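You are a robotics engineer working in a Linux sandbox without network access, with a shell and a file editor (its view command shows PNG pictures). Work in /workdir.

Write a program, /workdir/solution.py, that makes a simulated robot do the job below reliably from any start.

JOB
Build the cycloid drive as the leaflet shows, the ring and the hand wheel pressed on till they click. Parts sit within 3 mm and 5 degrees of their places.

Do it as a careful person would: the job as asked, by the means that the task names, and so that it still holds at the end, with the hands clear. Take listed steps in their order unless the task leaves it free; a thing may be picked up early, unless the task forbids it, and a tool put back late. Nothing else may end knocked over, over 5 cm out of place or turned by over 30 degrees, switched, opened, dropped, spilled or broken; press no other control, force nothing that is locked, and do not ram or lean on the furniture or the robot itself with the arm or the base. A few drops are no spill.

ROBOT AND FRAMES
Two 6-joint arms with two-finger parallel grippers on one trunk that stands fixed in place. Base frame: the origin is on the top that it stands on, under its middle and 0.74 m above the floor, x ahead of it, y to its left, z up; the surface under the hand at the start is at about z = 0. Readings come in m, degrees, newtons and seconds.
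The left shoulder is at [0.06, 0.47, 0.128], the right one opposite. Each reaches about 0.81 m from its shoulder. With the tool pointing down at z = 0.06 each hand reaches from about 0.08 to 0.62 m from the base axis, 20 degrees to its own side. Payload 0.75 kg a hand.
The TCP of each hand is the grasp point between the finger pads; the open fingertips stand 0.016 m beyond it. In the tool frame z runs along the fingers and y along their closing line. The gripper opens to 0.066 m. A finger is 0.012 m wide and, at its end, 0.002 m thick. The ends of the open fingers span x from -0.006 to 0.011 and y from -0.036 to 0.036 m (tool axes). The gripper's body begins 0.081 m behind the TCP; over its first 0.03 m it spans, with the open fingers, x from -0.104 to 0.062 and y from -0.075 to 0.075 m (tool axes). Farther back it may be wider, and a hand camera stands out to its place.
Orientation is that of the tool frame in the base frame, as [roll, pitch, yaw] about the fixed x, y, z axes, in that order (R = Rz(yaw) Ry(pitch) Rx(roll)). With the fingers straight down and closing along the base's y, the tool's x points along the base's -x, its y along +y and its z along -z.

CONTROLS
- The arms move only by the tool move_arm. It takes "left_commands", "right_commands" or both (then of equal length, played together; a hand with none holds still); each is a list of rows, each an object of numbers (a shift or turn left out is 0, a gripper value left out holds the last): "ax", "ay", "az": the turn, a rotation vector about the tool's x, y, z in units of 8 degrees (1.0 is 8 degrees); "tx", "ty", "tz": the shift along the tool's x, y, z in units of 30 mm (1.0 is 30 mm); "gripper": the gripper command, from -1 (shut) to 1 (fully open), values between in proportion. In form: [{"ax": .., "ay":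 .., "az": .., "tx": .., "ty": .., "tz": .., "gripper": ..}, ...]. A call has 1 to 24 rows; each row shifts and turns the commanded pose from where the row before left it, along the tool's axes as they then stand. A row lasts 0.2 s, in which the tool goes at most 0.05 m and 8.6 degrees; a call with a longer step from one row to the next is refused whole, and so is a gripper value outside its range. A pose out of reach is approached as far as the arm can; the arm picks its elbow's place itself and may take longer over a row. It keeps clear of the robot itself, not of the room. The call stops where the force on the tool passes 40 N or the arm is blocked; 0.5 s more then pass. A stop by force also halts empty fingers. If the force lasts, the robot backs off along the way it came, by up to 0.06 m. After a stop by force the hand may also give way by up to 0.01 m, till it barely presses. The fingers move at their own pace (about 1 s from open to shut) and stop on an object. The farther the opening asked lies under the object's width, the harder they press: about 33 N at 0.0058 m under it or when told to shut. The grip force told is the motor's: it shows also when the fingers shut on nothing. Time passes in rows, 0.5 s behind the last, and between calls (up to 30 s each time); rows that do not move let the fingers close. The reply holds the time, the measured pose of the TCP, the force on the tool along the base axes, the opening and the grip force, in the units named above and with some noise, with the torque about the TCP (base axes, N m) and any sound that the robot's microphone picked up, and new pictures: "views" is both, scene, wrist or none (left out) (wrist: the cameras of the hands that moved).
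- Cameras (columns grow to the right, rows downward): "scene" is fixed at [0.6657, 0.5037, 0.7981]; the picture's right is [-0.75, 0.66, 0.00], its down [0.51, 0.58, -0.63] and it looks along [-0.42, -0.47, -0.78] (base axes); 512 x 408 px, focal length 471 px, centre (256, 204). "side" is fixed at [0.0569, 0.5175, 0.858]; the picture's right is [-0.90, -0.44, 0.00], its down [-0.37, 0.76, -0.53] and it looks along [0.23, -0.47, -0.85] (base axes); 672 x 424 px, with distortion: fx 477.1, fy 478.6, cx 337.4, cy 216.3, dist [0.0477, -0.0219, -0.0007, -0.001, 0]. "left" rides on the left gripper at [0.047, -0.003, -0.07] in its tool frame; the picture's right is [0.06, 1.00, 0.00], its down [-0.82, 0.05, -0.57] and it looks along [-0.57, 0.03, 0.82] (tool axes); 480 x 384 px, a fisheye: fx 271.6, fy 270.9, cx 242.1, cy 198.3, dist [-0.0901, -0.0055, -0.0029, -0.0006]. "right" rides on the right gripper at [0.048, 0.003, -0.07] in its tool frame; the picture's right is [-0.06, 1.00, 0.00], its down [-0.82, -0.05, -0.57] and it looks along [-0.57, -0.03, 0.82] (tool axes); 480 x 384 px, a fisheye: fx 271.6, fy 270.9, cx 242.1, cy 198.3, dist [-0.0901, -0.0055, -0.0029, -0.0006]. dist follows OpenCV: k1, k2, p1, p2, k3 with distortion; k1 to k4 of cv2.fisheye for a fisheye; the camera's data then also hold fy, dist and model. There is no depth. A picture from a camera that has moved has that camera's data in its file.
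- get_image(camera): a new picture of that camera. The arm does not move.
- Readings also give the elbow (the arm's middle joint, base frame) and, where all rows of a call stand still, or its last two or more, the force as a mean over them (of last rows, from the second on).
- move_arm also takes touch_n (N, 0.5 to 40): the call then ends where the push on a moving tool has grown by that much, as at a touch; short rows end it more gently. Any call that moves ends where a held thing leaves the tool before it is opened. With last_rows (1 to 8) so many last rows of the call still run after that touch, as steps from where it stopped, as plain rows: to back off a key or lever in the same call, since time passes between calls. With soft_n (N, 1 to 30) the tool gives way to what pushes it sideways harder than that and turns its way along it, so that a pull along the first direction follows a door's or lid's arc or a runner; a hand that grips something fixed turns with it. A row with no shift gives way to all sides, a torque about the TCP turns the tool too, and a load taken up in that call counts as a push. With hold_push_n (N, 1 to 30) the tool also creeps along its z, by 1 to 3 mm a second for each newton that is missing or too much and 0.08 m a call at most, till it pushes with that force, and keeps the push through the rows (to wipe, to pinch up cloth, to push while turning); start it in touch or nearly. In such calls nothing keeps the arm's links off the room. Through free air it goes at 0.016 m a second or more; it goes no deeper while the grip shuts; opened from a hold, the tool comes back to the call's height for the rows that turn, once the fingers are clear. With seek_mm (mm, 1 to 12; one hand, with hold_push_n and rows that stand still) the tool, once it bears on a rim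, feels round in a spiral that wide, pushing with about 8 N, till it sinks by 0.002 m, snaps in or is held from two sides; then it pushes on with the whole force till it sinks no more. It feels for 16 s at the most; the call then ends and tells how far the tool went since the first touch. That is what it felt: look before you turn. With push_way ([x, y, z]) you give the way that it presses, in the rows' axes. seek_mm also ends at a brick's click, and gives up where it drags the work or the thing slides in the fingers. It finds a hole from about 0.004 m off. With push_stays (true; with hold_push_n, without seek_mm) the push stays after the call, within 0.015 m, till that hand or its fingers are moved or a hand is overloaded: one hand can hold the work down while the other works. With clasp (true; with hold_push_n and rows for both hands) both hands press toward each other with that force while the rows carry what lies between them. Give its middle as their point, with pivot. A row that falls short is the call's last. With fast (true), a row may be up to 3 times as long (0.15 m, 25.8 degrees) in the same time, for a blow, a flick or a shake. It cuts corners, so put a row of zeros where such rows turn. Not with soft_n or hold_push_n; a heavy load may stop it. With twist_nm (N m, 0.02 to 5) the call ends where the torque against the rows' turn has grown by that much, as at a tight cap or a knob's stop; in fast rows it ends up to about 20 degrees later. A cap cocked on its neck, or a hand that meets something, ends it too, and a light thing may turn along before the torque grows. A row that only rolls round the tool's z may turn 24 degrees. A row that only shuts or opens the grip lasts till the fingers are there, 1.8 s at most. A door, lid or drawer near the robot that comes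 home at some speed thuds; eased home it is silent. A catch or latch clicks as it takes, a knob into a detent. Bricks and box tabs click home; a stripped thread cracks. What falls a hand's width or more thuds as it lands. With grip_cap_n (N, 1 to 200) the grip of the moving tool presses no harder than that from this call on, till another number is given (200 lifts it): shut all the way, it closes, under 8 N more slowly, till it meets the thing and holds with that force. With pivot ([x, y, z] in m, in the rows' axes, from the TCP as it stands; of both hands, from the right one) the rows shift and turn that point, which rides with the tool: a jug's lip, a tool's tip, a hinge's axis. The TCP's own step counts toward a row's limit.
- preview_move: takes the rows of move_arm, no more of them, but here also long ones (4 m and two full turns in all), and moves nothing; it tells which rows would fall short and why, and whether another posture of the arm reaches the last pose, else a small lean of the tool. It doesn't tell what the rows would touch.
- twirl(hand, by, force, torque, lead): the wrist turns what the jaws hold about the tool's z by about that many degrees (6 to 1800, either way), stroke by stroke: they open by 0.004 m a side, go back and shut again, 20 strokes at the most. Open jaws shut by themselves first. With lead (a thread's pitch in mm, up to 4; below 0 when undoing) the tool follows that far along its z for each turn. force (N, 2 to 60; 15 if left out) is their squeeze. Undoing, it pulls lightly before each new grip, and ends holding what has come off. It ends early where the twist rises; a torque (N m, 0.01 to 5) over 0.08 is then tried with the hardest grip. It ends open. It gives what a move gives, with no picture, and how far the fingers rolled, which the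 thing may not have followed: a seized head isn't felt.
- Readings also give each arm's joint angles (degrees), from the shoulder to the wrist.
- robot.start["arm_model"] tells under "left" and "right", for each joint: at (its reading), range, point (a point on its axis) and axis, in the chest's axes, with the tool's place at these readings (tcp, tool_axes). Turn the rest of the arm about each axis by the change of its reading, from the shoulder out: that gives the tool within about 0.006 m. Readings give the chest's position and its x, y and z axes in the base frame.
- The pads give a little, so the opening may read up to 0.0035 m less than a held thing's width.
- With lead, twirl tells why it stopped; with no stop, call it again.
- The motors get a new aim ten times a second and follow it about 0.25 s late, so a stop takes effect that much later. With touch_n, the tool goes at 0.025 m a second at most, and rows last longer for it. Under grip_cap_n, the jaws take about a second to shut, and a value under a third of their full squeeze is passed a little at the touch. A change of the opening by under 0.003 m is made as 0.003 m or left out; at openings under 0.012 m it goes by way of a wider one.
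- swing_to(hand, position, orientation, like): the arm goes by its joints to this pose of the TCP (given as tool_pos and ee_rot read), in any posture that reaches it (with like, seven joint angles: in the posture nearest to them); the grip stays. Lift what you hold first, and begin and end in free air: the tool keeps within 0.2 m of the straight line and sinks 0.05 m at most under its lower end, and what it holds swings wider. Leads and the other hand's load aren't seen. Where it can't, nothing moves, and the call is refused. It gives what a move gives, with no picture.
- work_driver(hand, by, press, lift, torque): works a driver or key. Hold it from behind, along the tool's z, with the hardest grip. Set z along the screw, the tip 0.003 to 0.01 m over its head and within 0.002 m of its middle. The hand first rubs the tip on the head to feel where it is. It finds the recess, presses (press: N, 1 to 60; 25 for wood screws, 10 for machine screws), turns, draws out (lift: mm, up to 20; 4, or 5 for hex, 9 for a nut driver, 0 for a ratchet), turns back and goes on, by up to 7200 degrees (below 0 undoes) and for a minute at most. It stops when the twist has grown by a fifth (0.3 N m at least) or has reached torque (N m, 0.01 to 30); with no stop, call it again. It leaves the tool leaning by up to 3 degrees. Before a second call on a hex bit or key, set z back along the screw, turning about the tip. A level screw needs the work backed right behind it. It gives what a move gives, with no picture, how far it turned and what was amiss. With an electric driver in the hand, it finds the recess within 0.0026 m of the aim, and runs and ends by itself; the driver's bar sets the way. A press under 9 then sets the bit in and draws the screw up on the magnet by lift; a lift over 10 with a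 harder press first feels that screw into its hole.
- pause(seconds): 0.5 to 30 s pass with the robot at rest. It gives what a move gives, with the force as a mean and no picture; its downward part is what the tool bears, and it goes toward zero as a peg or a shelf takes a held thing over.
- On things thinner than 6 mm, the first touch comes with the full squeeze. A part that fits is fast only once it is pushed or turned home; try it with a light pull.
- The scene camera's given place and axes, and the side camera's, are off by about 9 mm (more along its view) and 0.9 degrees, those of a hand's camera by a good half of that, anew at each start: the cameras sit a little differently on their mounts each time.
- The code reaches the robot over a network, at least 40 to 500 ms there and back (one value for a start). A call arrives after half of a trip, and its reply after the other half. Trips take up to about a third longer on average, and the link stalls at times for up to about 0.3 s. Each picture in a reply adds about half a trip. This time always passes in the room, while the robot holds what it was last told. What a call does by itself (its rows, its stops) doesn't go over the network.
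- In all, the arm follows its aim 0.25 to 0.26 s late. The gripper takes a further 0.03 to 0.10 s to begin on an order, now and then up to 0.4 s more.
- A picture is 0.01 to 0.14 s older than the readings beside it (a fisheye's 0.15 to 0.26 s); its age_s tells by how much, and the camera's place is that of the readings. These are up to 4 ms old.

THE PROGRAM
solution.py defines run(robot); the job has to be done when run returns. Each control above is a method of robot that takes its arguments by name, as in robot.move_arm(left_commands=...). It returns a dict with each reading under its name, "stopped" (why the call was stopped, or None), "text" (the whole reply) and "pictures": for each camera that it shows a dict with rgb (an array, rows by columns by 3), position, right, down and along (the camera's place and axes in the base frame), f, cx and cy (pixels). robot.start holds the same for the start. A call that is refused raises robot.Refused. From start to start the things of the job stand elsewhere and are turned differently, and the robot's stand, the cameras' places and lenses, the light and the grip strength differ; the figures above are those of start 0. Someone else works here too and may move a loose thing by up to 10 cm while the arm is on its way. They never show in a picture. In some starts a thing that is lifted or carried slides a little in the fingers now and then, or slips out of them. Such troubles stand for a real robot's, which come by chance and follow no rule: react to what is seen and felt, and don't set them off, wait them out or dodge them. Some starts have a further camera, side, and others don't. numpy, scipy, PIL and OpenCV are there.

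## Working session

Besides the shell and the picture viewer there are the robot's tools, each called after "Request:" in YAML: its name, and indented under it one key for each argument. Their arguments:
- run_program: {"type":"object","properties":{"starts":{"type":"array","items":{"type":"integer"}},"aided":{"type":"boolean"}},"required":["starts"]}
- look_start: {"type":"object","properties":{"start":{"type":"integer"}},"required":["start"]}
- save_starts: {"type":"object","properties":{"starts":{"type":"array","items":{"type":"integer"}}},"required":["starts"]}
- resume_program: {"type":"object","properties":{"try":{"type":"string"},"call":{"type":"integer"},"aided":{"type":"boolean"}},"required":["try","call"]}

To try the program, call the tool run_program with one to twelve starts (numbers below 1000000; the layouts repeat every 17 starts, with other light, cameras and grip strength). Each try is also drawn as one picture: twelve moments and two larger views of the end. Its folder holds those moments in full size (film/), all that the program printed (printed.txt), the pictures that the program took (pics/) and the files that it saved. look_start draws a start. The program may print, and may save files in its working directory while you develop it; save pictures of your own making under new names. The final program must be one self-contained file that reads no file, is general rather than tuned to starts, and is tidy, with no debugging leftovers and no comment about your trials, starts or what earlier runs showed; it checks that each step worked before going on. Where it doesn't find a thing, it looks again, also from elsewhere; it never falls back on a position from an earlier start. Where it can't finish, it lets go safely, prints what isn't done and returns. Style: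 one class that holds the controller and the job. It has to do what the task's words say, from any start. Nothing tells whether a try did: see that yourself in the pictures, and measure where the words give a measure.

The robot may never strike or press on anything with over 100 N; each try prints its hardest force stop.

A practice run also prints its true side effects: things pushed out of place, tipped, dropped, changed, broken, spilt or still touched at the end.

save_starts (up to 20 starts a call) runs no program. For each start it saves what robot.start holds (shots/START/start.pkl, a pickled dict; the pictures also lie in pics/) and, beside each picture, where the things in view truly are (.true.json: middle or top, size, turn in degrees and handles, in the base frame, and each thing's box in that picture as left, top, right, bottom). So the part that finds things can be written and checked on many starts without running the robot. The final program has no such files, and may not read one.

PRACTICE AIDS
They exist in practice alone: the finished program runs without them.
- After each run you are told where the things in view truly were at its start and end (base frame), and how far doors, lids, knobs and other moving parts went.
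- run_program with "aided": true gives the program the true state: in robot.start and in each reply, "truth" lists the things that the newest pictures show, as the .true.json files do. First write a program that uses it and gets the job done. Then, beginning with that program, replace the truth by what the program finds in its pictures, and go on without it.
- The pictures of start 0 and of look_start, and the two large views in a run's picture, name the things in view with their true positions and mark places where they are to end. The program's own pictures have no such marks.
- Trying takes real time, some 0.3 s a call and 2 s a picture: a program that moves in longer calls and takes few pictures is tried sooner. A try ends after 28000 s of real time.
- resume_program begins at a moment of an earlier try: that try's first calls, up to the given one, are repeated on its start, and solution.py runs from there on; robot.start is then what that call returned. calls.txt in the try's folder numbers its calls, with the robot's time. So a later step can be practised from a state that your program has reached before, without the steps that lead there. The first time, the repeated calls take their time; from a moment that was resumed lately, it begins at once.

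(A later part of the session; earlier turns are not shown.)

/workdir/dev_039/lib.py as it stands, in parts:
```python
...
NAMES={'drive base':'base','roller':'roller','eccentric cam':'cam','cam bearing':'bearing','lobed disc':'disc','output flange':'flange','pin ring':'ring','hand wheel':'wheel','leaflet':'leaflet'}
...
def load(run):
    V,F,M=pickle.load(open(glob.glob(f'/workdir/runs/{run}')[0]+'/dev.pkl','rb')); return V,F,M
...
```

Request:
run_program:
  starts: [212,213,214,215,216,217,218,219,220,221,222,223]

```text
start 212: the program ran to its end; ended at 2154 s after 1105 calls; force stops 0; side effects: none; picture: runs/039_start212/film.png
truly, at the start (base frame, m): drive base middle [0.201, 0.106, 0.018], turned 176.0 degrees; roller middle [0.156, 0.003, 0.009], turned -52.0 degrees; roller middle [0.307, 0.162, 0.009], turned -140.0 degrees; roller middle [0.344, 0.039, 0.009], turned 45.0 degrees; roller middle [0.144, 0.286, 0.009], turned 105.0 degrees; roller middle [0.261, -0.009, 0.009], turned -177.0 degrees; roller middle [0.061, 0.05, 0.009], turned -54.0 degrees; roller middle [0.188, 0.344, 0.009], turned 5.0 degrees; eccentric cam middle [0.183, -0.252, 0.021], turned -59.0 degrees; cam bearing middle [0.338, -0.028, 0.005], turned 113.0 degrees; lobed disc middle [0.256, -0.16, 0.014], turned -90.0 degrees; output flange middle [0.026, -0.109, 0.014], turned -126.0 degrees; pin ring middle [0.27, 0.251, 0.012], turned -80.0 degrees; hand wheel middle [0.172, -0.126, 0.009], turned 84.0 degrees; leaflet middle [0.49, -0.016, 0.133], turned -90.0 degrees; ring rest middle [0.27, 0.251, 0.005], turned -80.0 degrees
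truly, at the end (base frame, m): drive base middle [0.201, 0.106, 0.018], turned 176.0 degrees; roller middle [0.208, 0.061, 0.019], turned -15.0 degrees; roller middle [0.241, 0.084, 0.019], turned -151.0 degrees; roller middle [0.244, 0.123, 0.019], turned 40.0 degrees; roller middle [0.171, 0.073, 0.019], turned 107.0 degrees; roller middle [0.176, 0.144, 0.019], turned 162.0 degrees; roller middle [0.215, 0.149, 0.019], turned -61.0 degrees; roller middle [0.156, 0.109, 0.019], turned -29.0 degrees; eccentric cam middle [0.198, 0.107, 0.031], turned 177.0 degrees; cam bearing middle [0.198, 0.106, 0.015], turned 98.0 degrees; lobed disc middle [0.198, 0.106, 0.015], turned 58.0 degrees; output flange middle [0.202, 0.113, 0.025], turned 178.0 degrees; pin ring middle [0.201, 0.106, 0.031], turned -81.0 degrees; hand wheel middle [0.201, 0.106, 0.049], turned 130.0 degrees; ring rest middle [0.269, 0.251, 0.005], turned -81.0 degrees; disc rest middle [0.255, -0.161, 0.005], turned -90.0 degrees
Trying again: the wheel does not go on.
Trying again: the wheel does not go on.
The drive is built.

start 213: the program ran to its end; ended at 1663 s after 932 calls; force stops 0; side effects: none; picture: runs/039_start213/film.png
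truly, at the start (base frame, m): drive base middle [0.198, -0.041, 0.018], turned -81.0 degrees; roller middle [0.234, 0.187, 0.009], turned 123.0 degrees; roller middle [0.305, 0.185, 0.009], turned -145.0 degrees; roller middle [0.336, -0.042, 0.009], turned -103.0 degrees; roller middle [0.397, 0.268, 0.009], turned -56.0 degrees; roller middle [0.363, 0.036, 0.009], turned -137.0 degrees; roller middle [0.408, -0.176, 0.009], turned 139.0 degrees; roller middle [0.403, -0.04, 0.009], turned 115.0 degrees; eccentric cam middle [0.203, -0.292, 0.021], turned 123.0 degrees; cam bearing middle [0.349, -0.156, 0.005], turned 41.0 degrees; lobed disc middle [0.312, -0.257, 0.014], turned -60.0 degrees; output flange middle [0.152, -0.189, 0.014], turned 159.0 degrees; pin ring middle [0.465, 0.163, 0.012], turned -104.0 degrees; hand wheel middle [0.25, -0.439, 0.009], turned 156.0 degrees; disc rest middle [0.312, -0.257, 0.005], turned -60.0 degrees; ring rest middle [0.465, 0.163, 0.005], turned -104.0 degrees
truly, at the end (base frame, m): drive base middle [0.198, -0.041, 0.018], turned -81.0 degrees; roller middle [0.24, -0.024, 0.019], turned 118.0 degrees; roller middle [0.211, 0.003, 0.019], turned -167.0 degrees; roller middle [0.238, -0.063, 0.019], turned -92.0 degrees; roller middle [0.153, -0.038, 0.019], turned -98.0 degrees; roller middle [0.172, -0.004, 0.019], turned -158.0 degrees; roller middle [0.205, -0.086, 0.019], turned 132.0 degrees; eccentric cam middle [0.199, -0.045, 0.031], turned -80.0 degrees; cam bearing middle [0.199, -0.044, 0.015], turned 59.0 degrees; lobed disc middle [0.198, -0.044, 0.015], turned -20.0 degrees; output flange middle [0.2, -0.035, 0.025], turned 159.0 degrees; pin ring middle [0.198, -0.041, 0.031], turned 22.0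 degrees; hand wheel middle [0.198, -0.041, 0.049], turned -124.0 degrees; disc rest middle [0.314, -0.256, 0.005], turned -60.0 degrees; sample spool middle [0.14, 0.705, 0.026], turned 0.0 degrees; spool cradle middle [0.14, 0.705, -0.042], turned 0.0 degrees
Trying again: the right arm was stopped: stopped in row 9 (right hand): the held thing left the tool; the commanded pose is now the measured one.
The drive is built.

start 214: the program ran to its end; ended at 1850 s after 1018 calls; force stops 0; side effects: none; picture: runs/039_start214/film.png
truly, at the start (base frame, m): drive base middle [0.347, 0.024, 0.018], turned 88.0 degrees; roller middle [0.054, 0.237, 0.009], turned -1.0 degrees; roller middle [0.279, -0.122, 0.009], turned -20.0 degrees; roller middle [0.248, 0.289, 0.009], turned 91.0 degrees; roller middle [0.244, 0.157, 0.009], turned 92.0 degrees; roller middle [0.106, 0.022, 0.009], turned 12.0 degrees; roller middle [0.2, 0.068, 0.009], turned -60.0 degrees; roller middle [0.151, 0.371, 0.009], turned 172.0 degrees; eccentric cam middle [0.103, -0.213, 0.021], turned 7.0 degrees; cam bearing middle [0.158, -0.023, 0.005], turned -47.0 degrees; lobed disc middle [0.204, -0.14, 0.014], turned -104.0 degrees; output flange middle [0.383, -0.167, 0.014], turned 124.0 degrees; pin ring middle [0.34, 0.175, 0.012], turned -92.0 degrees; hand wheel middle [0.195, -0.26, 0.009], turned 113.0 degrees; ring rest middle [0.34, 0.175, 0.005], turned -92.0 degrees; disc rest middle [0.204, -0.14, 0.005], turned -104.0 degrees
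truly, at the end (base frame, m): drive base middle [0.347, 0.024, 0.018], turned 88.0 degrees; roller middle [0.349, 0.069, 0.019], turned 10.0 degrees; roller middle [0.325, -0.016, 0.019], turned 32.0 degrees; roller middle [0.312, 0.054, 0.019], turned 80.0 degrees; roller middle [0.383, 0.05, 0.019], turned 75.0 degrees; roller middle [0.364, -0.018, 0.019], turned -76.0 degrees; roller middle [0.302, 0.016, 0.019], turned -29.0 degrees; roller middle [0.39, 0.012, 0.019], turned -12.0 degrees; eccentric cam middle [0.346, 0.028, 0.031], turned 89.0 degrees; cam bearing middle [0.346, 0.028, 0.015], turned -31.0 degrees; lobed disc middle [0.347, 0.027, 0.015], turned -31.0 degrees; output flange middle [0.343, 0.03, 0.025], turned -153.0 degrees; pin ring middle [0.347, 0.024, 0.031], turned -67.0 degrees; hand wheel middle [0.346, 0.024, 0.049], turned -137.0 degrees; ring rest middle [0.34, 0.175, 0.005], turned -92.0 degrees; sample spool middle [0.09, 0.755, 0.026], turned 0.0 degrees
Trying again: the wheel does not go on.
The drive is built.

start 215: the program ran to its end; ended at 1602 s after 875 calls; force stops 0; side effects: none; picture: runs/039_start215/film.png
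truly, at the start (base frame, m): drive base middle [0.329, -0.084, 0.018], turned -78.0 degrees; roller middle [0.155, 0.186, 0.009], turned -29.0 degrees; roller middle [0.268, 0.049, 0.009], turned -45.0 degrees; roller middle [0.356, 0.28, 0.009], turned 148.0 degrees; roller middle [0.165, -0.003, 0.009], turned 53.0 degrees; roller middle [0.277, 0.153, 0.009], turned -156.0 degrees; roller middle [0.123, 0.044, 0.009], turned -100.0 degrees; roller middle [0.285, 0.1, 0.009], turned 178.0 degrees; eccentric cam middle [0.166, 0.06, 0.021], turned -29.0 degrees; cam bearing middle [0.162, -0.146, 0.005], turned -17.0 degrees; lobed disc middle [0.259, -0.244, 0.014], turned -68.0 degrees; output flange middle [0.072, -0.197, 0.014], turned -124.0 degrees; pin ring middle [0.38, 0.146, 0.012], turned -113.0 degrees; hand wheel middle [0.12, -0.283, 0.009], turned 104.0 degrees; disc rest middle [0.259, -0.244, 0.005], turned -68.0 degrees; leaflet middle [0.575, -0.103, 0.133], turned -93.0 degrees
truly, at the end (base frame, m): drive base middle [0.329, -0.084, 0.018], turned -78.0 degrees; roller middle [0.284, -0.083, 0.019], turned 41.0 degrees; roller middle [0.34, -0.04, 0.019], turned -55.0 degrees; roller middle [0.371, -0.065, 0.019], turned -149.0 degrees; roller middle [0.3, -0.119, 0.019], turned 23.0 degrees; roller middle [0.37, -0.105, 0.019], turned 146.0 degrees; roller middle [0.302, -0.048, 0.019], turned -116.0 degrees; roller middle [0.339, -0.129, 0.019], turned 162.0 degrees; eccentric cam middle [0.33, -0.088, 0.031], turned -81.0 degrees; cam bearing middle [0.33, -0.088, 0.015], turned -28.0 degrees; lobed disc middle [0.33, -0.087, 0.015], turned -17.0 degrees; output flange middle [0.332, -0.078, 0.025], turned 161.0 degrees; pin ring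 middle [0.329, -0.084, 0.031], turned -78.0 degrees; hand wheel middle [0.329, -0.084, 0.049], turned 101.0 degrees; disc rest middle [0.258, -0.245, 0.005], turned -68.0 degrees; sample spool middle [0.14, 0.705, 0.026], turned 0.0 degrees
Trying again: the disc is not at its seat.
The drive is built.

start 216: the program ran to its end; ended at 1501 s after 784 calls; force stops 0; side effects: none; picture: runs/039_start216/film.png
truly, at the start (base frame, m): drive base middle [0.344, -0.035, 0.018], turned 85.0 degrees; roller middle [0.141, 0.082, 0.009], turned 147.0 degrees; roller middle [0.04, 0.215, 0.009], turned -73.0 degrees; roller middle [0.213, 0.064, 0.009], turned 4.0 degrees; roller middle [0.146, 0.045, 0.009], turned 177.0 degrees; roller middle [0.203, 0.013, 0.009], turned 155.0 degrees; roller middle [0.102, 0.319, 0.009], turned 16.0 degrees; roller middle [0.32, 0.089, 0.009], turned -146.0 degrees; eccentric cam middle [0.241, -0.014, 0.021], turned -74.0 degrees; cam bearing middle [0.233, -0.357, 0.005], turned -119.0 degrees; lobed disc middle [0.307, -0.188, 0.014], turned -90.0 degrees; output flange middle [0.324, -0.311, 0.014], turned 45.0 degrees; pin ring middle [0.267, 0.212, 0.012], turned -77.0 degrees; hand wheel middle [0.15, -0.128, 0.009], turned 177.0 degrees; disc rest middle [0.307, -0.188, 0.005], turned -90.0 degrees; leaflet middle [0.539, 0.005, 0.133], turned -90.0 degrees
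truly, at the end (base frame, m): drive base middle [0.344, -0.036, 0.018], turned 85.0 degrees; roller middle [0.361, -0.078, 0.019], turned 105.0 degrees; roller middle [0.311, -0.004, 0.019], turned -61.0 degrees; roller middle [0.382, -0.011, 0.019], turned -36.0 degrees; roller middle [0.321, -0.075, 0.019], turned 164.0 degrees; roller middle [0.3, -0.042, 0.019], turned 142.0 degrees; roller middle [0.388, -0.05, 0.019], turned -172.0 degrees; roller middle [0.349, 0.01, 0.019], turned 150.0 degrees; eccentric cam middle [0.344, -0.032, 0.031], turned 86.0 degrees; cam bearing middle [0.345, -0.032, 0.015], turned -65.0 degrees; lobed disc middle [0.345, -0.032, 0.015], turned -94.0 degrees; output flange middle [0.351, -0.036, 0.025], turned 84.0 degrees; pin ring middle [0.344, -0.036, 0.031], turned 34.0 degrees; hand wheel middle [0.344, -0.036, 0.049], turned 174.0 degrees; ring rest middle [0.267, 0.212, 0.005], turned -77.0 degrees; disc rest middle [0.307, -0.188, 0.005], turned -90.0 degrees
The drive is built.

start 217: the program ran to its end; ended at 1617 s after 728 calls; force stops 0; side effects: none; picture: runs/039_start217/film.png
truly, at the start (base frame, m): drive base middle [0.323, 0.016, 0.018], turned -95.0 degrees; roller middle [0.127, -0.108, 0.009], turned 23.0 degrees; roller middle [0.01, 0.227, 0.009], turned -40.0 degrees; roller middle [0.154, 0.113, 0.009], turned 90.0 degrees; roller middle [0.149, 0.201, 0.009], turned 134.0 degrees; roller middle [0.227, 0.015, 0.009], turned -155.0 degrees; roller middle [0.102, 0.224, 0.009], turned 52.0 degrees; roller middle [0.193, 0.225, 0.009], turned -147.0 degrees; eccentric cam middle [0.153, -0.289, 0.021], turned -66.0 degrees; cam bearing middle [0.129, -0.235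, 0.005], turned -129.0 degrees; lobed disc middle [0.229, -0.259, 0.014], turned -83.0 degrees; output flange middle [0.333, -0.251, 0.014], turned -75.0 degrees; pin ring middle [0.331, 0.173, 0.012], turned -94.0 degrees; hand wheel middle [0.309, -0.14, 0.009], turned 21.0 degrees; ring rest middle [0.331, 0.173, 0.005], turned -94.0 degrees; leaflet middle [0.535, -0.046, 0.133], turned -89.0 degrees
truly, at the end (base frame, m): drive base middle [0.323, 0.016, 0.018], turned -95.0 degrees; roller middle [0.319, -0.029, 0.019], turned 52.0 degrees; roller middle [0.368, 0.022, 0.019], turned -96.0 degrees; roller middle [0.307, 0.058, 0.019], turned 112.0 degrees; roller middle [0.285, -0.009, 0.019], turned 129.0 degrees; roller middle [0.356, -0.015, 0.019], turned -158.0 degrees; roller middle [0.346, 0.055, 0.019], turned 37.0 degrees; roller middle [0.28, 0.03, 0.019], turned -159.0 degrees; eccentric cam middle [0.323, 0.012, 0.031], turned -95.0 degrees; cam bearing middle [0.323, 0.012, 0.015], turned 156.0 degrees; lobed disc middle [0.323, 0.013, 0.015], turned -153.0 degrees; output flange middle [0.326, 0.01, 0.025], turned 27.0 degrees; pin ring middle [0.323, 0.016, 0.031], turned -95.0 degrees; hand wheel middle [0.323, 0.016, 0.049], turned -6.0 degrees; disc rest middle [0.229, -0.26, 0.005], turned -84.0 degrees; sample spool middle [0.09, 0.705, 0.026], turned 0.0 degrees
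The drive is built.

start 218: the program ran to its end; ended at 1413 s after 766 calls; force stops 0; side effects: none; picture: runs/039_start218/film.png
truly, at the start (base frame, m): drive base middle [0.338, -0.019, 0.018], turned 99.0 degrees; roller middle [0.153, -0.123, 0.009], turned -90.0 degrees; roller middle [0.198, 0.016, 0.009], turned 172.0 degrees; roller middle [-0.001, 0.266, 0.009], turned 23.0 degrees; roller middle [0.134, 0.211, 0.009], turned 128.0 degrees; roller middle [0.174, 0.063, 0.009], turned -174.0 degrees; roller middle [0.351, 0.099, 0.009], turned -52.0 degrees; roller middle [0.162, 0.282, 0.009], turned 163.0 degrees; eccentric cam middle [0.296, -0.375, 0.021], turned 60.0 degrees; cam bearing middle [0.393, -0.203, 0.005], turned 177.0 degrees; lobed disc middle [0.293, -0.204, 0.014], turned -90.0 degrees; output flange middle [0.177, -0.059, 0.014], turned -91.0 degrees; pin ring middle [0.263, 0.23, 0.012], turned -120.0 degrees; hand wheel middle [0.141, 0.01, 0.009], turned -76.0 degrees; ring rest middle [0.263, 0.23, 0.005], turned -120.0 degrees; leaflet middle [0.529, 0.013, 0.133], turned -89.0 degrees
truly, at the end (base frame, m): drive base middle [0.338, -0.019, 0.018], turned 99.0 degrees; roller middle [0.325, -0.062, 0.019], turned -71.0 degrees; roller middle [0.383, -0.022, 0.019], turned -67.0 degrees; roller middle [0.296, -0.036, 0.019], turned -159.0 degrees; roller middle [0.299, 0.004, 0.019], turned 138.0 degrees; roller middle [0.364, -0.056, 0.019], turned 155.0 degrees; roller middle [0.331, 0.026, 0.019], turned -53.0 degrees; roller middle [0.369, 0.015, 0.019], turned 16.0 degrees; eccentric cam middle [0.337, -0.015, 0.031], turned 99.0 degrees; cam bearing middle [0.337, -0.015,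 0.015], turned -164.0 degrees; lobed disc middle [0.337, -0.015, 0.015], turned -140.0 degrees; output flange middle [0.344, -0.017, 0.025], turned 101.0 degrees; pin ring middle [0.338, -0.019, 0.031], turned -4.0 degrees; hand wheel middle [0.338, -0.019, 0.049], turned -172.0 degrees; ring rest middle [0.264, 0.231, 0.005], turned -120.0 degrees; disc rest middle [0.292, -0.205, 0.005], turned -90.0 degrees
The drive is built.

start 219: the program ran to its end; ended at 1648 s after 823 calls; force stops 0; side effects: none; picture: runs/039_start219/film.png
truly, at the start (base frame, m): drive base middle [0.398, -0.072, 0.018], turned 91.0 degrees; roller middle [0.175, 0.071, 0.009], turned -87.0 degrees; roller middle [0.073, 0.152, 0.009], turned 145.0 degrees; roller middle [0.265, -0.012, 0.009], turned -162.0 degrees; roller middle [0.257, 0.048, 0.009], turned 51.0 degrees; roller middle [0.356, -0.165, 0.009], turned -141.0 degrees; roller middle [0.061, 0.284, 0.009], turned -179.0 degrees; roller middle [0.288, 0.245, 0.009], turned 108.0 degrees; eccentric cam middle [0.37, -0.231, 0.021], turned 58.0 degrees; cam bearing middle [0.5, -0.23, 0.005], turned -36.0 degrees; lobed disc middle [0.271, -0.253, 0.014], turned -126.0 degrees; output flange middle [0.194, -0.36, 0.014], turned -113.0 degrees; pin ring middle [0.375, 0.085, 0.012], turned -117.0 degrees; hand wheel middle [0.244, -0.072, 0.009], turned -10.0 degrees; ring rest middle [0.375, 0.085, 0.005], turned -117.0 degrees; disc rest middle [0.271, -0.253, 0.005], turned -126.0 degrees
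truly, at the end (base frame, m): drive base middle [0.398, -0.072, 0.018], turned 91.0 degrees; roller middle [0.354, -0.082, 0.019], turned -100.0 degrees; roller middle [0.433, -0.043, 0.019], turned -123.0 degrees; roller middle [0.362, -0.044, 0.019], turned -180.0 degrees; roller middle [0.418, -0.112, 0.019], turned 22.0 degrees; roller middle [0.379, -0.113, 0.019], turned -138.0 degrees; roller middle [0.442, -0.081, 0.019], turned -78.0 degrees; roller middle [0.397, -0.026, 0.019], turned -149.0 degrees; eccentric cam middle [0.397, -0.068, 0.031], turned 92.0 degrees; cam bearing middle [0.397, -0.068, 0.015], turned -13.0 degrees; lobed disc middle [0.398, -0.068, 0.015], turned 153.0 degrees; output flange middle [0.395, -0.077, 0.025], turned -27.0 degrees; pin ring middle [0.398, -0.072, 0.031], turned -115.0 degrees; hand wheel middle [0.397, -0.072, 0.049], turned -91.0 degrees; disc rest middle [0.272, -0.251, 0.005], turned -126.0 degrees; ring rest middle [0.374, 0.087, 0.005], turned -117.0 degrees
The drive is built.

start 220: the program ran to its end; ended at 1320 s after 736 calls; force stops 0; side effects: none; picture: runs/039_start220/film.png
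truly, at the start (base frame, m): drive base middle [0.37, 0.055, 0.018], turned -106.0 degrees; roller middle [0.366, 0.159, 0.009], turned 151.0 degrees; roller middle [0.244, -0.001, 0.009], turned -116.0 degrees; roller middle [0.159, 0.292, 0.009], turned 69.0 degrees; roller middle [0.295, 0.225, 0.009], turned -98.0 degrees; roller middle [0.254, 0.316, 0.009], turned 132.0 degrees; roller middle [0.134, 0.22, 0.009], turned 30.0 degrees; roller middle [0.101, 0.075, 0.009], turned -103.0 degrees; eccentric cam middle [0.289, -0.128, 0.021], turned 29.0 degrees; cam bearing middle [0.258, 0.153, 0.005], turned -14.0 degrees; lobed disc middle [0.387, -0.105, 0.014], turned -67.0 degrees; output flange middle [0.246, -0.265, 0.014], turned -2.0 degrees; pin ring middle [0.396, 0.261, 0.012], turned -94.0 degrees; hand wheel middle [0.209, -0.194, 0.009], turned 130.0 degrees; ring rest middle [0.396, 0.261, 0.005], turned -94.0 degrees; disc rest middle [0.387, -0.105, 0.005], turned -67.0 degrees
truly, at the end (base frame, m): drive base middle [0.37, 0.055, 0.018], turned -106.0 degrees; roller middle [0.396, 0.018, 0.019], turned 178.0 degrees; roller middle [0.362, 0.1, 0.019], turned -51.0 degrees; roller middle [0.415, 0.053, 0.019], turned -46.0 degrees; roller middle [0.4, 0.089, 0.019], turned -100.0 degrees; roller middle [0.33, 0.077, 0.019], turned 100.0 degrees; roller middle [0.328, 0.038, 0.019], turned 41.0 degrees; roller middle [0.358, 0.011, 0.019], turned -50.0 degrees; eccentric cam middle [0.369, 0.052, 0.031], turned -106.0 degrees; cam bearing middle [0.369, 0.052, 0.015], turned -4.0 degrees; lobed disc middle [0.369, 0.052, 0.015], turned -44.0 degrees; output flange middle [0.364, 0.057, 0.025], turned -104.0 degrees; pin ring middle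 [0.37, 0.055, 0.031], turned -106.0 degrees; hand wheel middle [0.37, 0.055, 0.049], turned -16.0 degrees; ring rest middle [0.395, 0.262, 0.005], turned -94.0 degrees; sample spool middle [0.14, 0.805, 0.026], turned 0.0 degrees
The drive is built.

start 221: the program ran to its end; ended at 1865 s after 918 calls; force stops 0; side effects: none; picture: runs/039_start221/film.png
truly, at the start (base frame, m): drive base middle [0.311, -0.031, 0.018], turned -90.0 degrees; roller middle [0.201, 0.416, 0.009], turned -153.0 degrees; roller middle [0.407, -0.006, 0.009], turned -19.0 degrees; roller middle [0.372, 0.067, 0.009], turned 159.0 degrees; roller middle [0.167, 0.177, 0.009], turned 124.0 degrees; roller middle [0.516, 0.262, 0.009], turned 80.0 degrees; roller middle [0.3, 0.369, 0.009], turned 10.0 degrees; roller middle [0.266, 0.173, 0.009], turned 79.0 degrees; eccentric cam middle [0.195, -0.019, 0.021], turned -109.0 degrees; cam bearing middle [0.435, -0.204, 0.005], turned 92.0 degrees; lobed disc middle [0.307, -0.164, 0.014], turned -91.0 degrees; output flange middle [0.289, -0.262, 0.014], turned -60.0 degrees; pin ring middle [0.391, 0.237, 0.012], turned -89.0 degrees; hand wheel middle [0.169, -0.104, 0.009], turned -59.0 degrees; disc rest middle [0.307, -0.164, 0.005], turned -91.0 degrees; ring rest middle [0.391, 0.237, 0.005], turned -89.0 degrees
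truly, at the end (base frame, m): drive base middle [0.31, -0.032, 0.018], turned -91.0 degrees; roller middle [0.354, -0.022, 0.019], turned 37.0 degrees; roller middle [0.345, -0.06, 0.019], turned -57.0 degrees; roller middle [0.274, -0.06, 0.019], turned 148.0 degrees; roller middle [0.266, -0.021, 0.019], turned 103.0 degrees; roller middle [0.31, -0.077, 0.019], turned 16.0 degrees; roller middle [0.33, 0.009, 0.019], turned -85.0 degrees; roller middle [0.291, 0.009, 0.019], turned 68.0 degrees; eccentric cam middle [0.31, -0.036, 0.031], turned -91.0 degrees; cam bearing middle [0.31, -0.035, 0.015], turned 119.0 degrees; lobed disc middle [0.31, -0.035, 0.015], turned -89.0 degrees; output flange middle [0.303, -0.032, 0.025], turned -91.0 degrees; pin ring middle [0.31, -0.032, 0.031], turned -91.0 degrees; hand wheel middle [0.31, -0.032, 0.049], turned -90.0 degrees; ring rest middle [0.39, 0.238, 0.005], turned -89.0 degrees; disc rest middle [0.308, -0.165, 0.005], turned -92.0 degrees
Trying again: the disc is not at its seat.
Trying again: the disc is not held as it should be.
The drive is built.

start 222: the program ran to its end; ended at 1807 s after 816 calls; force stops 0; side effects: none; picture: runs/039_start222/film.png
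truly, at the start (base frame, m): drive base middle [0.278, -0.018, 0.018], turned 51.0 degrees; roller middle [0.109, -0.188, 0.009], turned 3.0 degrees; roller middle [0.347, 0.108, 0.009], turned -60.0 degrees; roller middle [0.081, -0.118, 0.009], turned -47.0 degrees; roller middle [0.257, 0.309, 0.009], turned -53.0 degrees; roller middle [0.122, 0.142, 0.009], turned -126.0 degrees; roller middle [0.04, 0.304, 0.009], turned 176.0 degrees; roller middle [-0.025, 0.327, 0.009], turned -63.0 degrees; eccentric cam middle [0.355, -0.241, 0.021], turned 163.0 degrees; cam bearing middle [0.115, 0.064, 0.005], turned -158.0 degrees; lobed disc middle [0.224, -0.196, 0.014], turned -108.0 degrees; output flange middle [-0.051, -0.3, 0.014], turned 45.0 degrees; pin ring middle [0.233, 0.194, 0.012], turned -86.0 degrees; hand wheel middle [0.147, -0.014, 0.009], turned 117.0 degrees; leaflet middle [0.488, -0.081, 0.133], turned -90.0 degrees; ring rest middle [0.233, 0.194, 0.005], turned -86.0 degrees
truly, at the end (base frame, m): drive base middle [0.278, -0.018, 0.018], turned 51.0 degrees; roller middle [0.267, -0.062, 0.019], turned -13.0 degrees; roller middle [0.323, -0.019, 0.019], turned -73.0 degrees; roller middle [0.268, 0.026, 0.019], turned -54.0 degrees; roller middle [0.237, 0.002, 0.019], turned -67.0 degrees; roller middle [0.237, -0.038, 0.019], turned -115.0 degrees; roller middle [0.306, -0.054, 0.019], turned 61.0 degrees; roller middle [0.307, 0.017, 0.019], turned -91.0 degrees; eccentric cam middle [0.28, -0.015, 0.031], turned 53.0 degrees; cam bearing middle [0.28, -0.015, 0.015], turned 122.0 degrees; lobed disc middle [0.28, -0.016, 0.015], turned -67.0 degrees; output flange middle [0.283, -0.022, 0.025], turned 54.0 degrees; pin ring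 middle [0.278, -0.018, 0.031], turned -1.0 degrees; hand wheel middle [0.278, -0.018, 0.049], turned 140.0 degrees; disc rest middle [0.226, -0.193, 0.005], turned -108.0 degrees; ring rest middle [0.233, 0.194, 0.005], turned -87.0 degrees
The drive is built.

start 223: the program ran to its end; ended at 1358 s after 745 calls; force stops 0; side effects: none; picture: runs/039_start223/film.png
truly, at the start (base frame, m): drive base middle [0.378, -0.01, 0.018], turned -36.0 degrees; roller middle [0.181, -0.08, 0.009], turned -13.0 degrees; roller middle [0.235, -0.103, 0.009], turned -65.0 degrees; roller middle [0.219, 0.2, 0.009], turned 37.0 degrees; roller middle [0.468, 0.3, 0.009], turned 107.0 degrees; roller middle [0.168, -0.119, 0.009], turned -37.0 degrees; roller middle [0.103, 0.001, 0.009], turned 142.0 degrees; roller middle [0.175, 0.131, 0.009], turned 127.0 degrees; eccentric cam middle [0.225, -0.021, 0.021], turned -43.0 degrees; cam bearing middle [0.341, -0.289, 0.005], turned 69.0 degrees; lobed disc middle [0.359, -0.167, 0.014], turned -59.0 degrees; output flange middle [0.244, -0.305, 0.014], turned -85.0 degrees; pin ring middle [0.338, 0.172, 0.012], turned -71.0 degrees; hand wheel middle [0.428, -0.384, 0.009], turned -154.0 degrees; ring rest middle [0.338, 0.172, 0.005], turned -71.0 degrees; disc rest middle [0.359, -0.167, 0.005], turned -59.0 degrees
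truly, at the end (base frame, m): drive base middle [0.378, -0.01, 0.018], turned -36.0 degrees; roller middle [0.38, -0.055, 0.019], turned -25.0 degrees; roller middle [0.344, -0.039, 0.019], turned -71.0 degrees; roller middle [0.396, 0.032, 0.019], turned 145.0 degrees; roller middle [0.357, 0.03, 0.019], turned 64.0 degrees; roller middle [0.415, -0.036, 0.019], turned -64.0 degrees; roller middle [0.422, 0.002, 0.019], turned 50.0 degrees; roller middle [0.334, -0.001, 0.019], turned 179.0 degrees; eccentric cam middle [0.381, -0.012, 0.031], turned -40.0 degrees; cam bearing middle [0.381, -0.012, 0.015], turned -135.0 degrees; lobed disc middle [0.38, -0.012, 0.015], turned -95.0 degrees; output flange middle [0.385, -0.011, 0.025], turned 83.0 degrees; pin ring middle [0.378, -0.01, 0.031], turned 67.0 degrees; hand wheel middle [0.378, -0.01, 0.049], turned 143.0 degrees; sample spool middle [0.14, 0.705, 0.026], turned 0.0 degrees; ring rest middle [0.338, 0.172, 0.005], turned -71.0 degrees
The drive is built.
```

```bash
cd /workdir; awk '/DONE ring/{f=1} f' runs/036_start189/log.txt | grep -E 'TURNED|INSPECT|lower|DONE|heard' | cut -c1-200; python3 - <<'E'
exec(open('/workdir/dev/lib.py').read())
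V,F,M=load('036_start189')
for v in V[-14:]:
    t={NAMES.get(x['name']):x['yaw'] for x in v['truth']}
    print(v['call'],[t.get(n) for n in('base','cam','flange','disc','wheel')])
E
```

```text
[665 1168s] DONE ring True TRUE [378. -10.  28.] yaw 66.0 tilt 0 cam TRUE [381. -12.  10.] yaw -37.0 tilt 0 base TRUE [378. -10.   0.] yaw -37.0 tilt 0
[679 1188s] TURNED {'kind': 'cam', 'turns': [-30.0, 30.0], 'ys': (29, 3, 0), 'roll': -90.0, 'lean': 8}
[709 1248s] TURNED {'kind': 'cam', 'turns': [-60.0], 'ys': (-31, -2, 0), 'roll': -59.86, 'lean': 7}
[741 1308s] TURNED {'kind': 'cam', 'turns': [34.56, 30.06], 'ys': (0, 3, 1), 'roll': -89.9, 'lean': 7}
[742 1309s] INSPECT flange [-0.2 -0.4 -0.1] yaw 2.0 tilt 0.3
[745 1313s] INSPECT flange [-0.2  0.   0.1] yaw 2.0 tilt 0.8
[755 1332s]   lower hand push 5: [ 0.34  0.01 -4.22] F [-0.9, -0.5, -0.6] 
[776 1366s]   lower wheel push 5: [ 0.1   0.31 -2.79] F [-2.4, -2.9, -1.3] TRUE [381. -12.  10.] yaw -38.0 tilt 0
[787 1381s]   lower wheel push 5: [ 1.72  0.64 -1.46] F [-2.2, -3.8, -1.6] TRUE [381. -12.  10.] yaw -38.0 tilt 0
[793 1390s]   lower wheel push 5: [ 0.1   0.5  -3.86] F [-2.2, -3.5, -0.4] TRUE [381. -12.  10.] yaw -38.0 tilt 0
[798 1396s] INSPECT wheel [ 0.6 -0.   0.8] yaw 1.4 tilt 0.3
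[801 1403s] INSPECT wheel [0.5 0.1 0.4] yaw 0.5 tilt 0.2
[802 1404s] INSPECT flange [ 0.4  0.1 -0.1] yaw 1.2 tilt 0.2
[805 1407s] INSPECT flange [ 0.5 -0.1 -0.1] yaw 1.5 tilt 0.4
[814 1424s]   lower hand push 2: [-0.32 -0.05  0.1 ] F [-0.9, -0.6, -0.8] 
  TEXT 817 heard: snap
[822 1435s] INSPECT wheel [ 0.6  0.3 -0.2] yaw 0.4 tilt 0.7
[825 1442s] INSPECT wheel [ 0.6 -0.4 -0.1] yaw 0.8 tilt 0.1
[825 1442s] DONE wheel True TRUE [378. -10.  40.] yaw 144.0 tilt 0 cam TRUE [381. -13.  10.] yaw -40.0 tilt 0 base TRUE [378. -10.   0.] yaw -37.0 tilt 0
752 [-37.0, -37.0, 86.0, 84.0, -154.0]
758 [-37.0, -37.0, 86.0, 84.0, -154.0]
760 [-37.0, -37.0, 86.0, 84.0, -154.0]
765 [-37.0, -37.0, 86.0, 84.0, 144.0]
768 [-37.0, -37.0, 86.0, 84.0, 144.0]
779 [-37.0, -37.0, 85.0, 84.0, 144.0]
790 [-37.0, -38.0, 85.0, 84.0, 144.0]
798 [-37.0, -38.0, 85.0, 84.0, 145.0]
801 [-37.0, -38.0, 85.0, 84.0, 145.0]
802 [-37.0, -38.0, 85.0, 84.0, 145.0]
805 [-37.0, -38.0, 85.0, 84.0, 145.0]
808 [-37.0, -38.0, 85.0, 84.0, 145.0]
822 [-37.0, -40.0, 84.0, 84.0, 144.0]
825 [-37.0, -40.0, 84.0, 84.0, 144.0]
```

View /workdir/runs/039_start213/film.png

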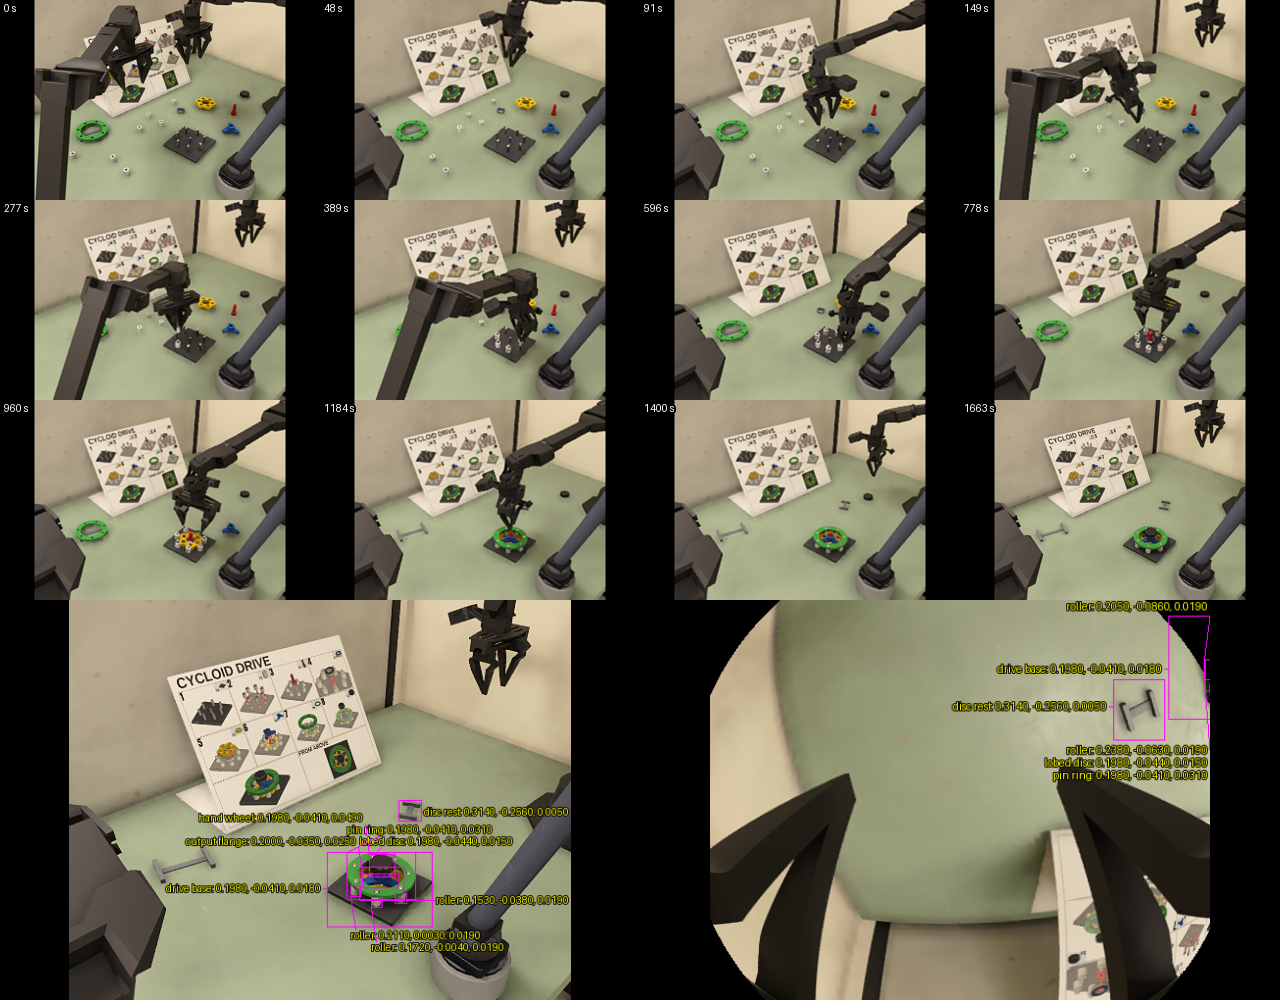

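```bash
cd /workdir; ls runs/039_start213/film runs/039_start221/film | head -40; ls runs/039_start221/pics | wc -l; python3 - <<'E'
import cv2,glob,numpy as np
fs=sorted(glob.glob('runs/039_start213/pics/*.png'),key=lambda f:int(f.split('/')[-1].split('_')[0]))
print(len(fs))
pick=[fs[int(len(fs)*s)] for s in (0.50,0.53,0.56,0.60,0.63,0.66)]
ims=[]
for f in pick:
    im=cv2.imread(f); im=(255*(im/255)**0.75).astype(np.uint8); cv2.putText(im,f.split('/')[-1],(5,20),0,0.6,(0,0,255),2); ims.append(cv2.resize(im,(480,384)))
cv2.imwrite('dev/g.png',np.vstack([np.hstack(ims[:3]),np.hstack(ims[3:])]))
E
```

```text
runs/039_start213/film:
00_0s.png
01_48s.png
02_91s.png
03_149s.png
04_277s.png
05_389s.png
06_596s.png
07_778s.png
08_960s.png
09_1184s.png
10_1400s.png
11_1663s.png

runs/039_start221/film:
00_0s.png
01_51s.png
02_106s.png
03_151s.png
04_273s.png
05_427s.png
06_660s.png
07_857s.png
08_1062s.png
09_1243s.png
10_1527s.png
11_1865s.png
422
224
```

View /workdir/dev/g.png

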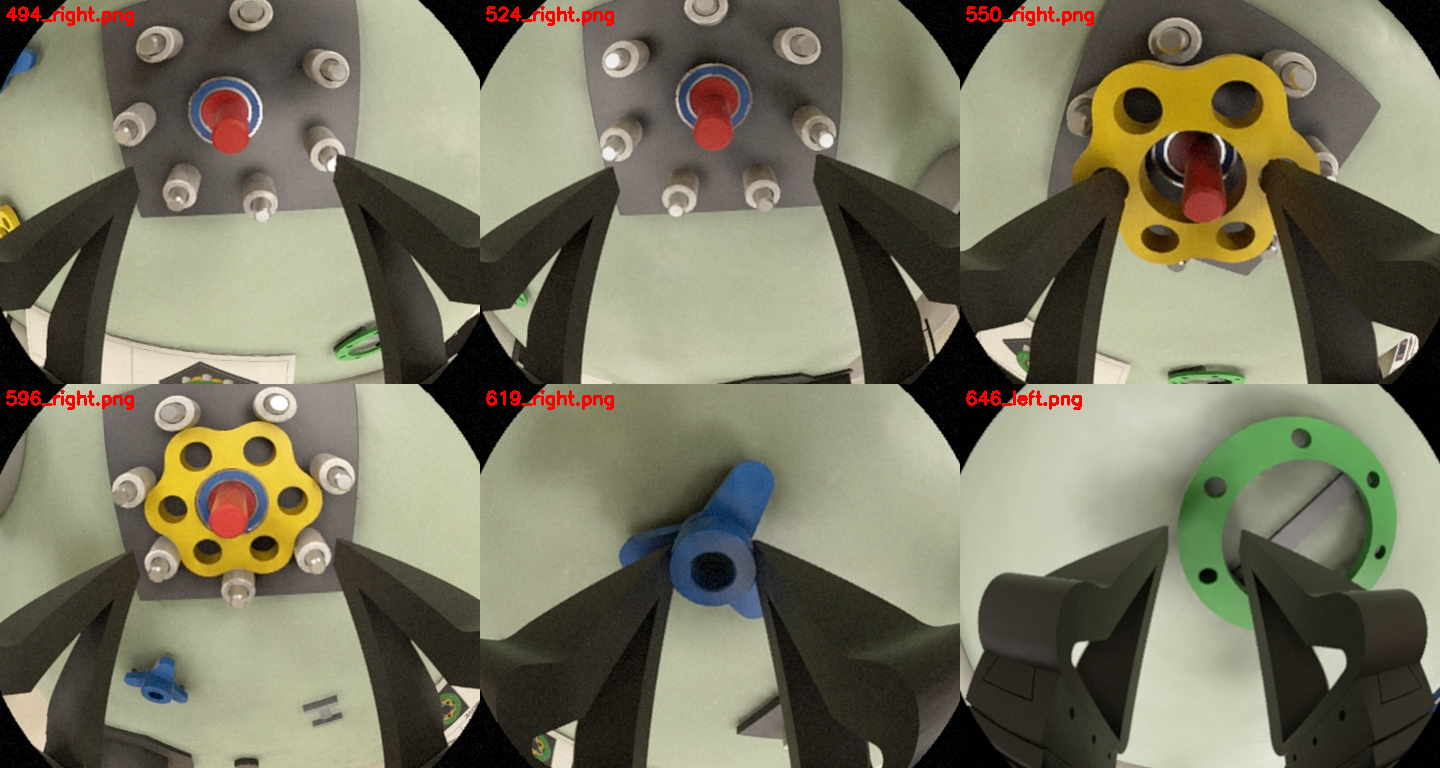

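```bash
cd /workdir; cat > dev/discs.py <<'E'
import cv2,glob,numpy as np,sys
rows=[]
for run in sys.argv[1:]:
    fs=sorted(glob.glob(f'runs/{run}/pics/*.png'),key=lambda f:int(f.split('/')[-1].split('_')[0]))
    sel=[]
    for f in fs:
        im=cv2.imread(f).astype(float); c=im[40:260,130:350]
        y=((c[...,2]>1.8*c[...,0]+10)&(c[...,1]>1.6*c[...,0]+10)).sum()
        if y>2500: sel.append(f)
    print(run,[int(f.split('/')[-1].split('_')[0]) for f in sel])
    for f in sel[:24]:
        im=cv2.imread(f); im=(255*(im/255)**0.75).astype(np.uint8)[:280,100:380]; im=cv2.resize(im,(190,190),interpolation=cv2.INTER_AREA); cv2.putText(im,f.split('/')[-1][:5],(5,15),0,0.5,(0,0,255),1); rows.append(im)
    while len(rows)%8: rows.append(np.zeros((190,190,3),np.uint8))
cv2.imwrite('dev/g.png',np.vstack([np.hstack(rows[i:i+8]) for i in range(0,len(rows),8)]))
E
python3 dev/discs.py 039_start215 039_start221
```

```text
039_start215 [536, 540, 548, 550, 554, 556, 560, 568, 572, 575, 579, 585, 588, 592, 599, 608, 610, 612, 630, 633, 636, 638, 642, 645, 648, 657, 660, 663, 666, 669, 672, 676, 689, 692, 695, 698, 714, 717, 726, 729, 745, 747, 760, 763, 768, 783, 786, 789, 807, 810, 813, 816, 820, 833, 836, 840, 843, 847, 858, 861, 864, 875, 878, 894, 898, 906, 909, 910, 913, 916, 932, 935]
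039_start221 [0, 4, 67, 112, 116, 164, 203, 264, 301, 344, 428, 543, 546, 551, 553, 558, 560, 563, 580, 583, 587, 591, 597, 600, 604, 611, 621, 630, 633, 638, 639, 642, 646, 649, 652, 655, 659, 673, 676, 679, 682, 700, 703, 713, 717, 745, 748, 753, 773, 776, 779, 790, 793, 796, 799, 803, 816, 819, 822, 825, 829, 840, 855, 858, 861, 864, 868, 884, 887, 890, 894, 898, 908, 911, 929, 932, 940, 948, 955, 958, 959, 962, 965, 978, 981]
```

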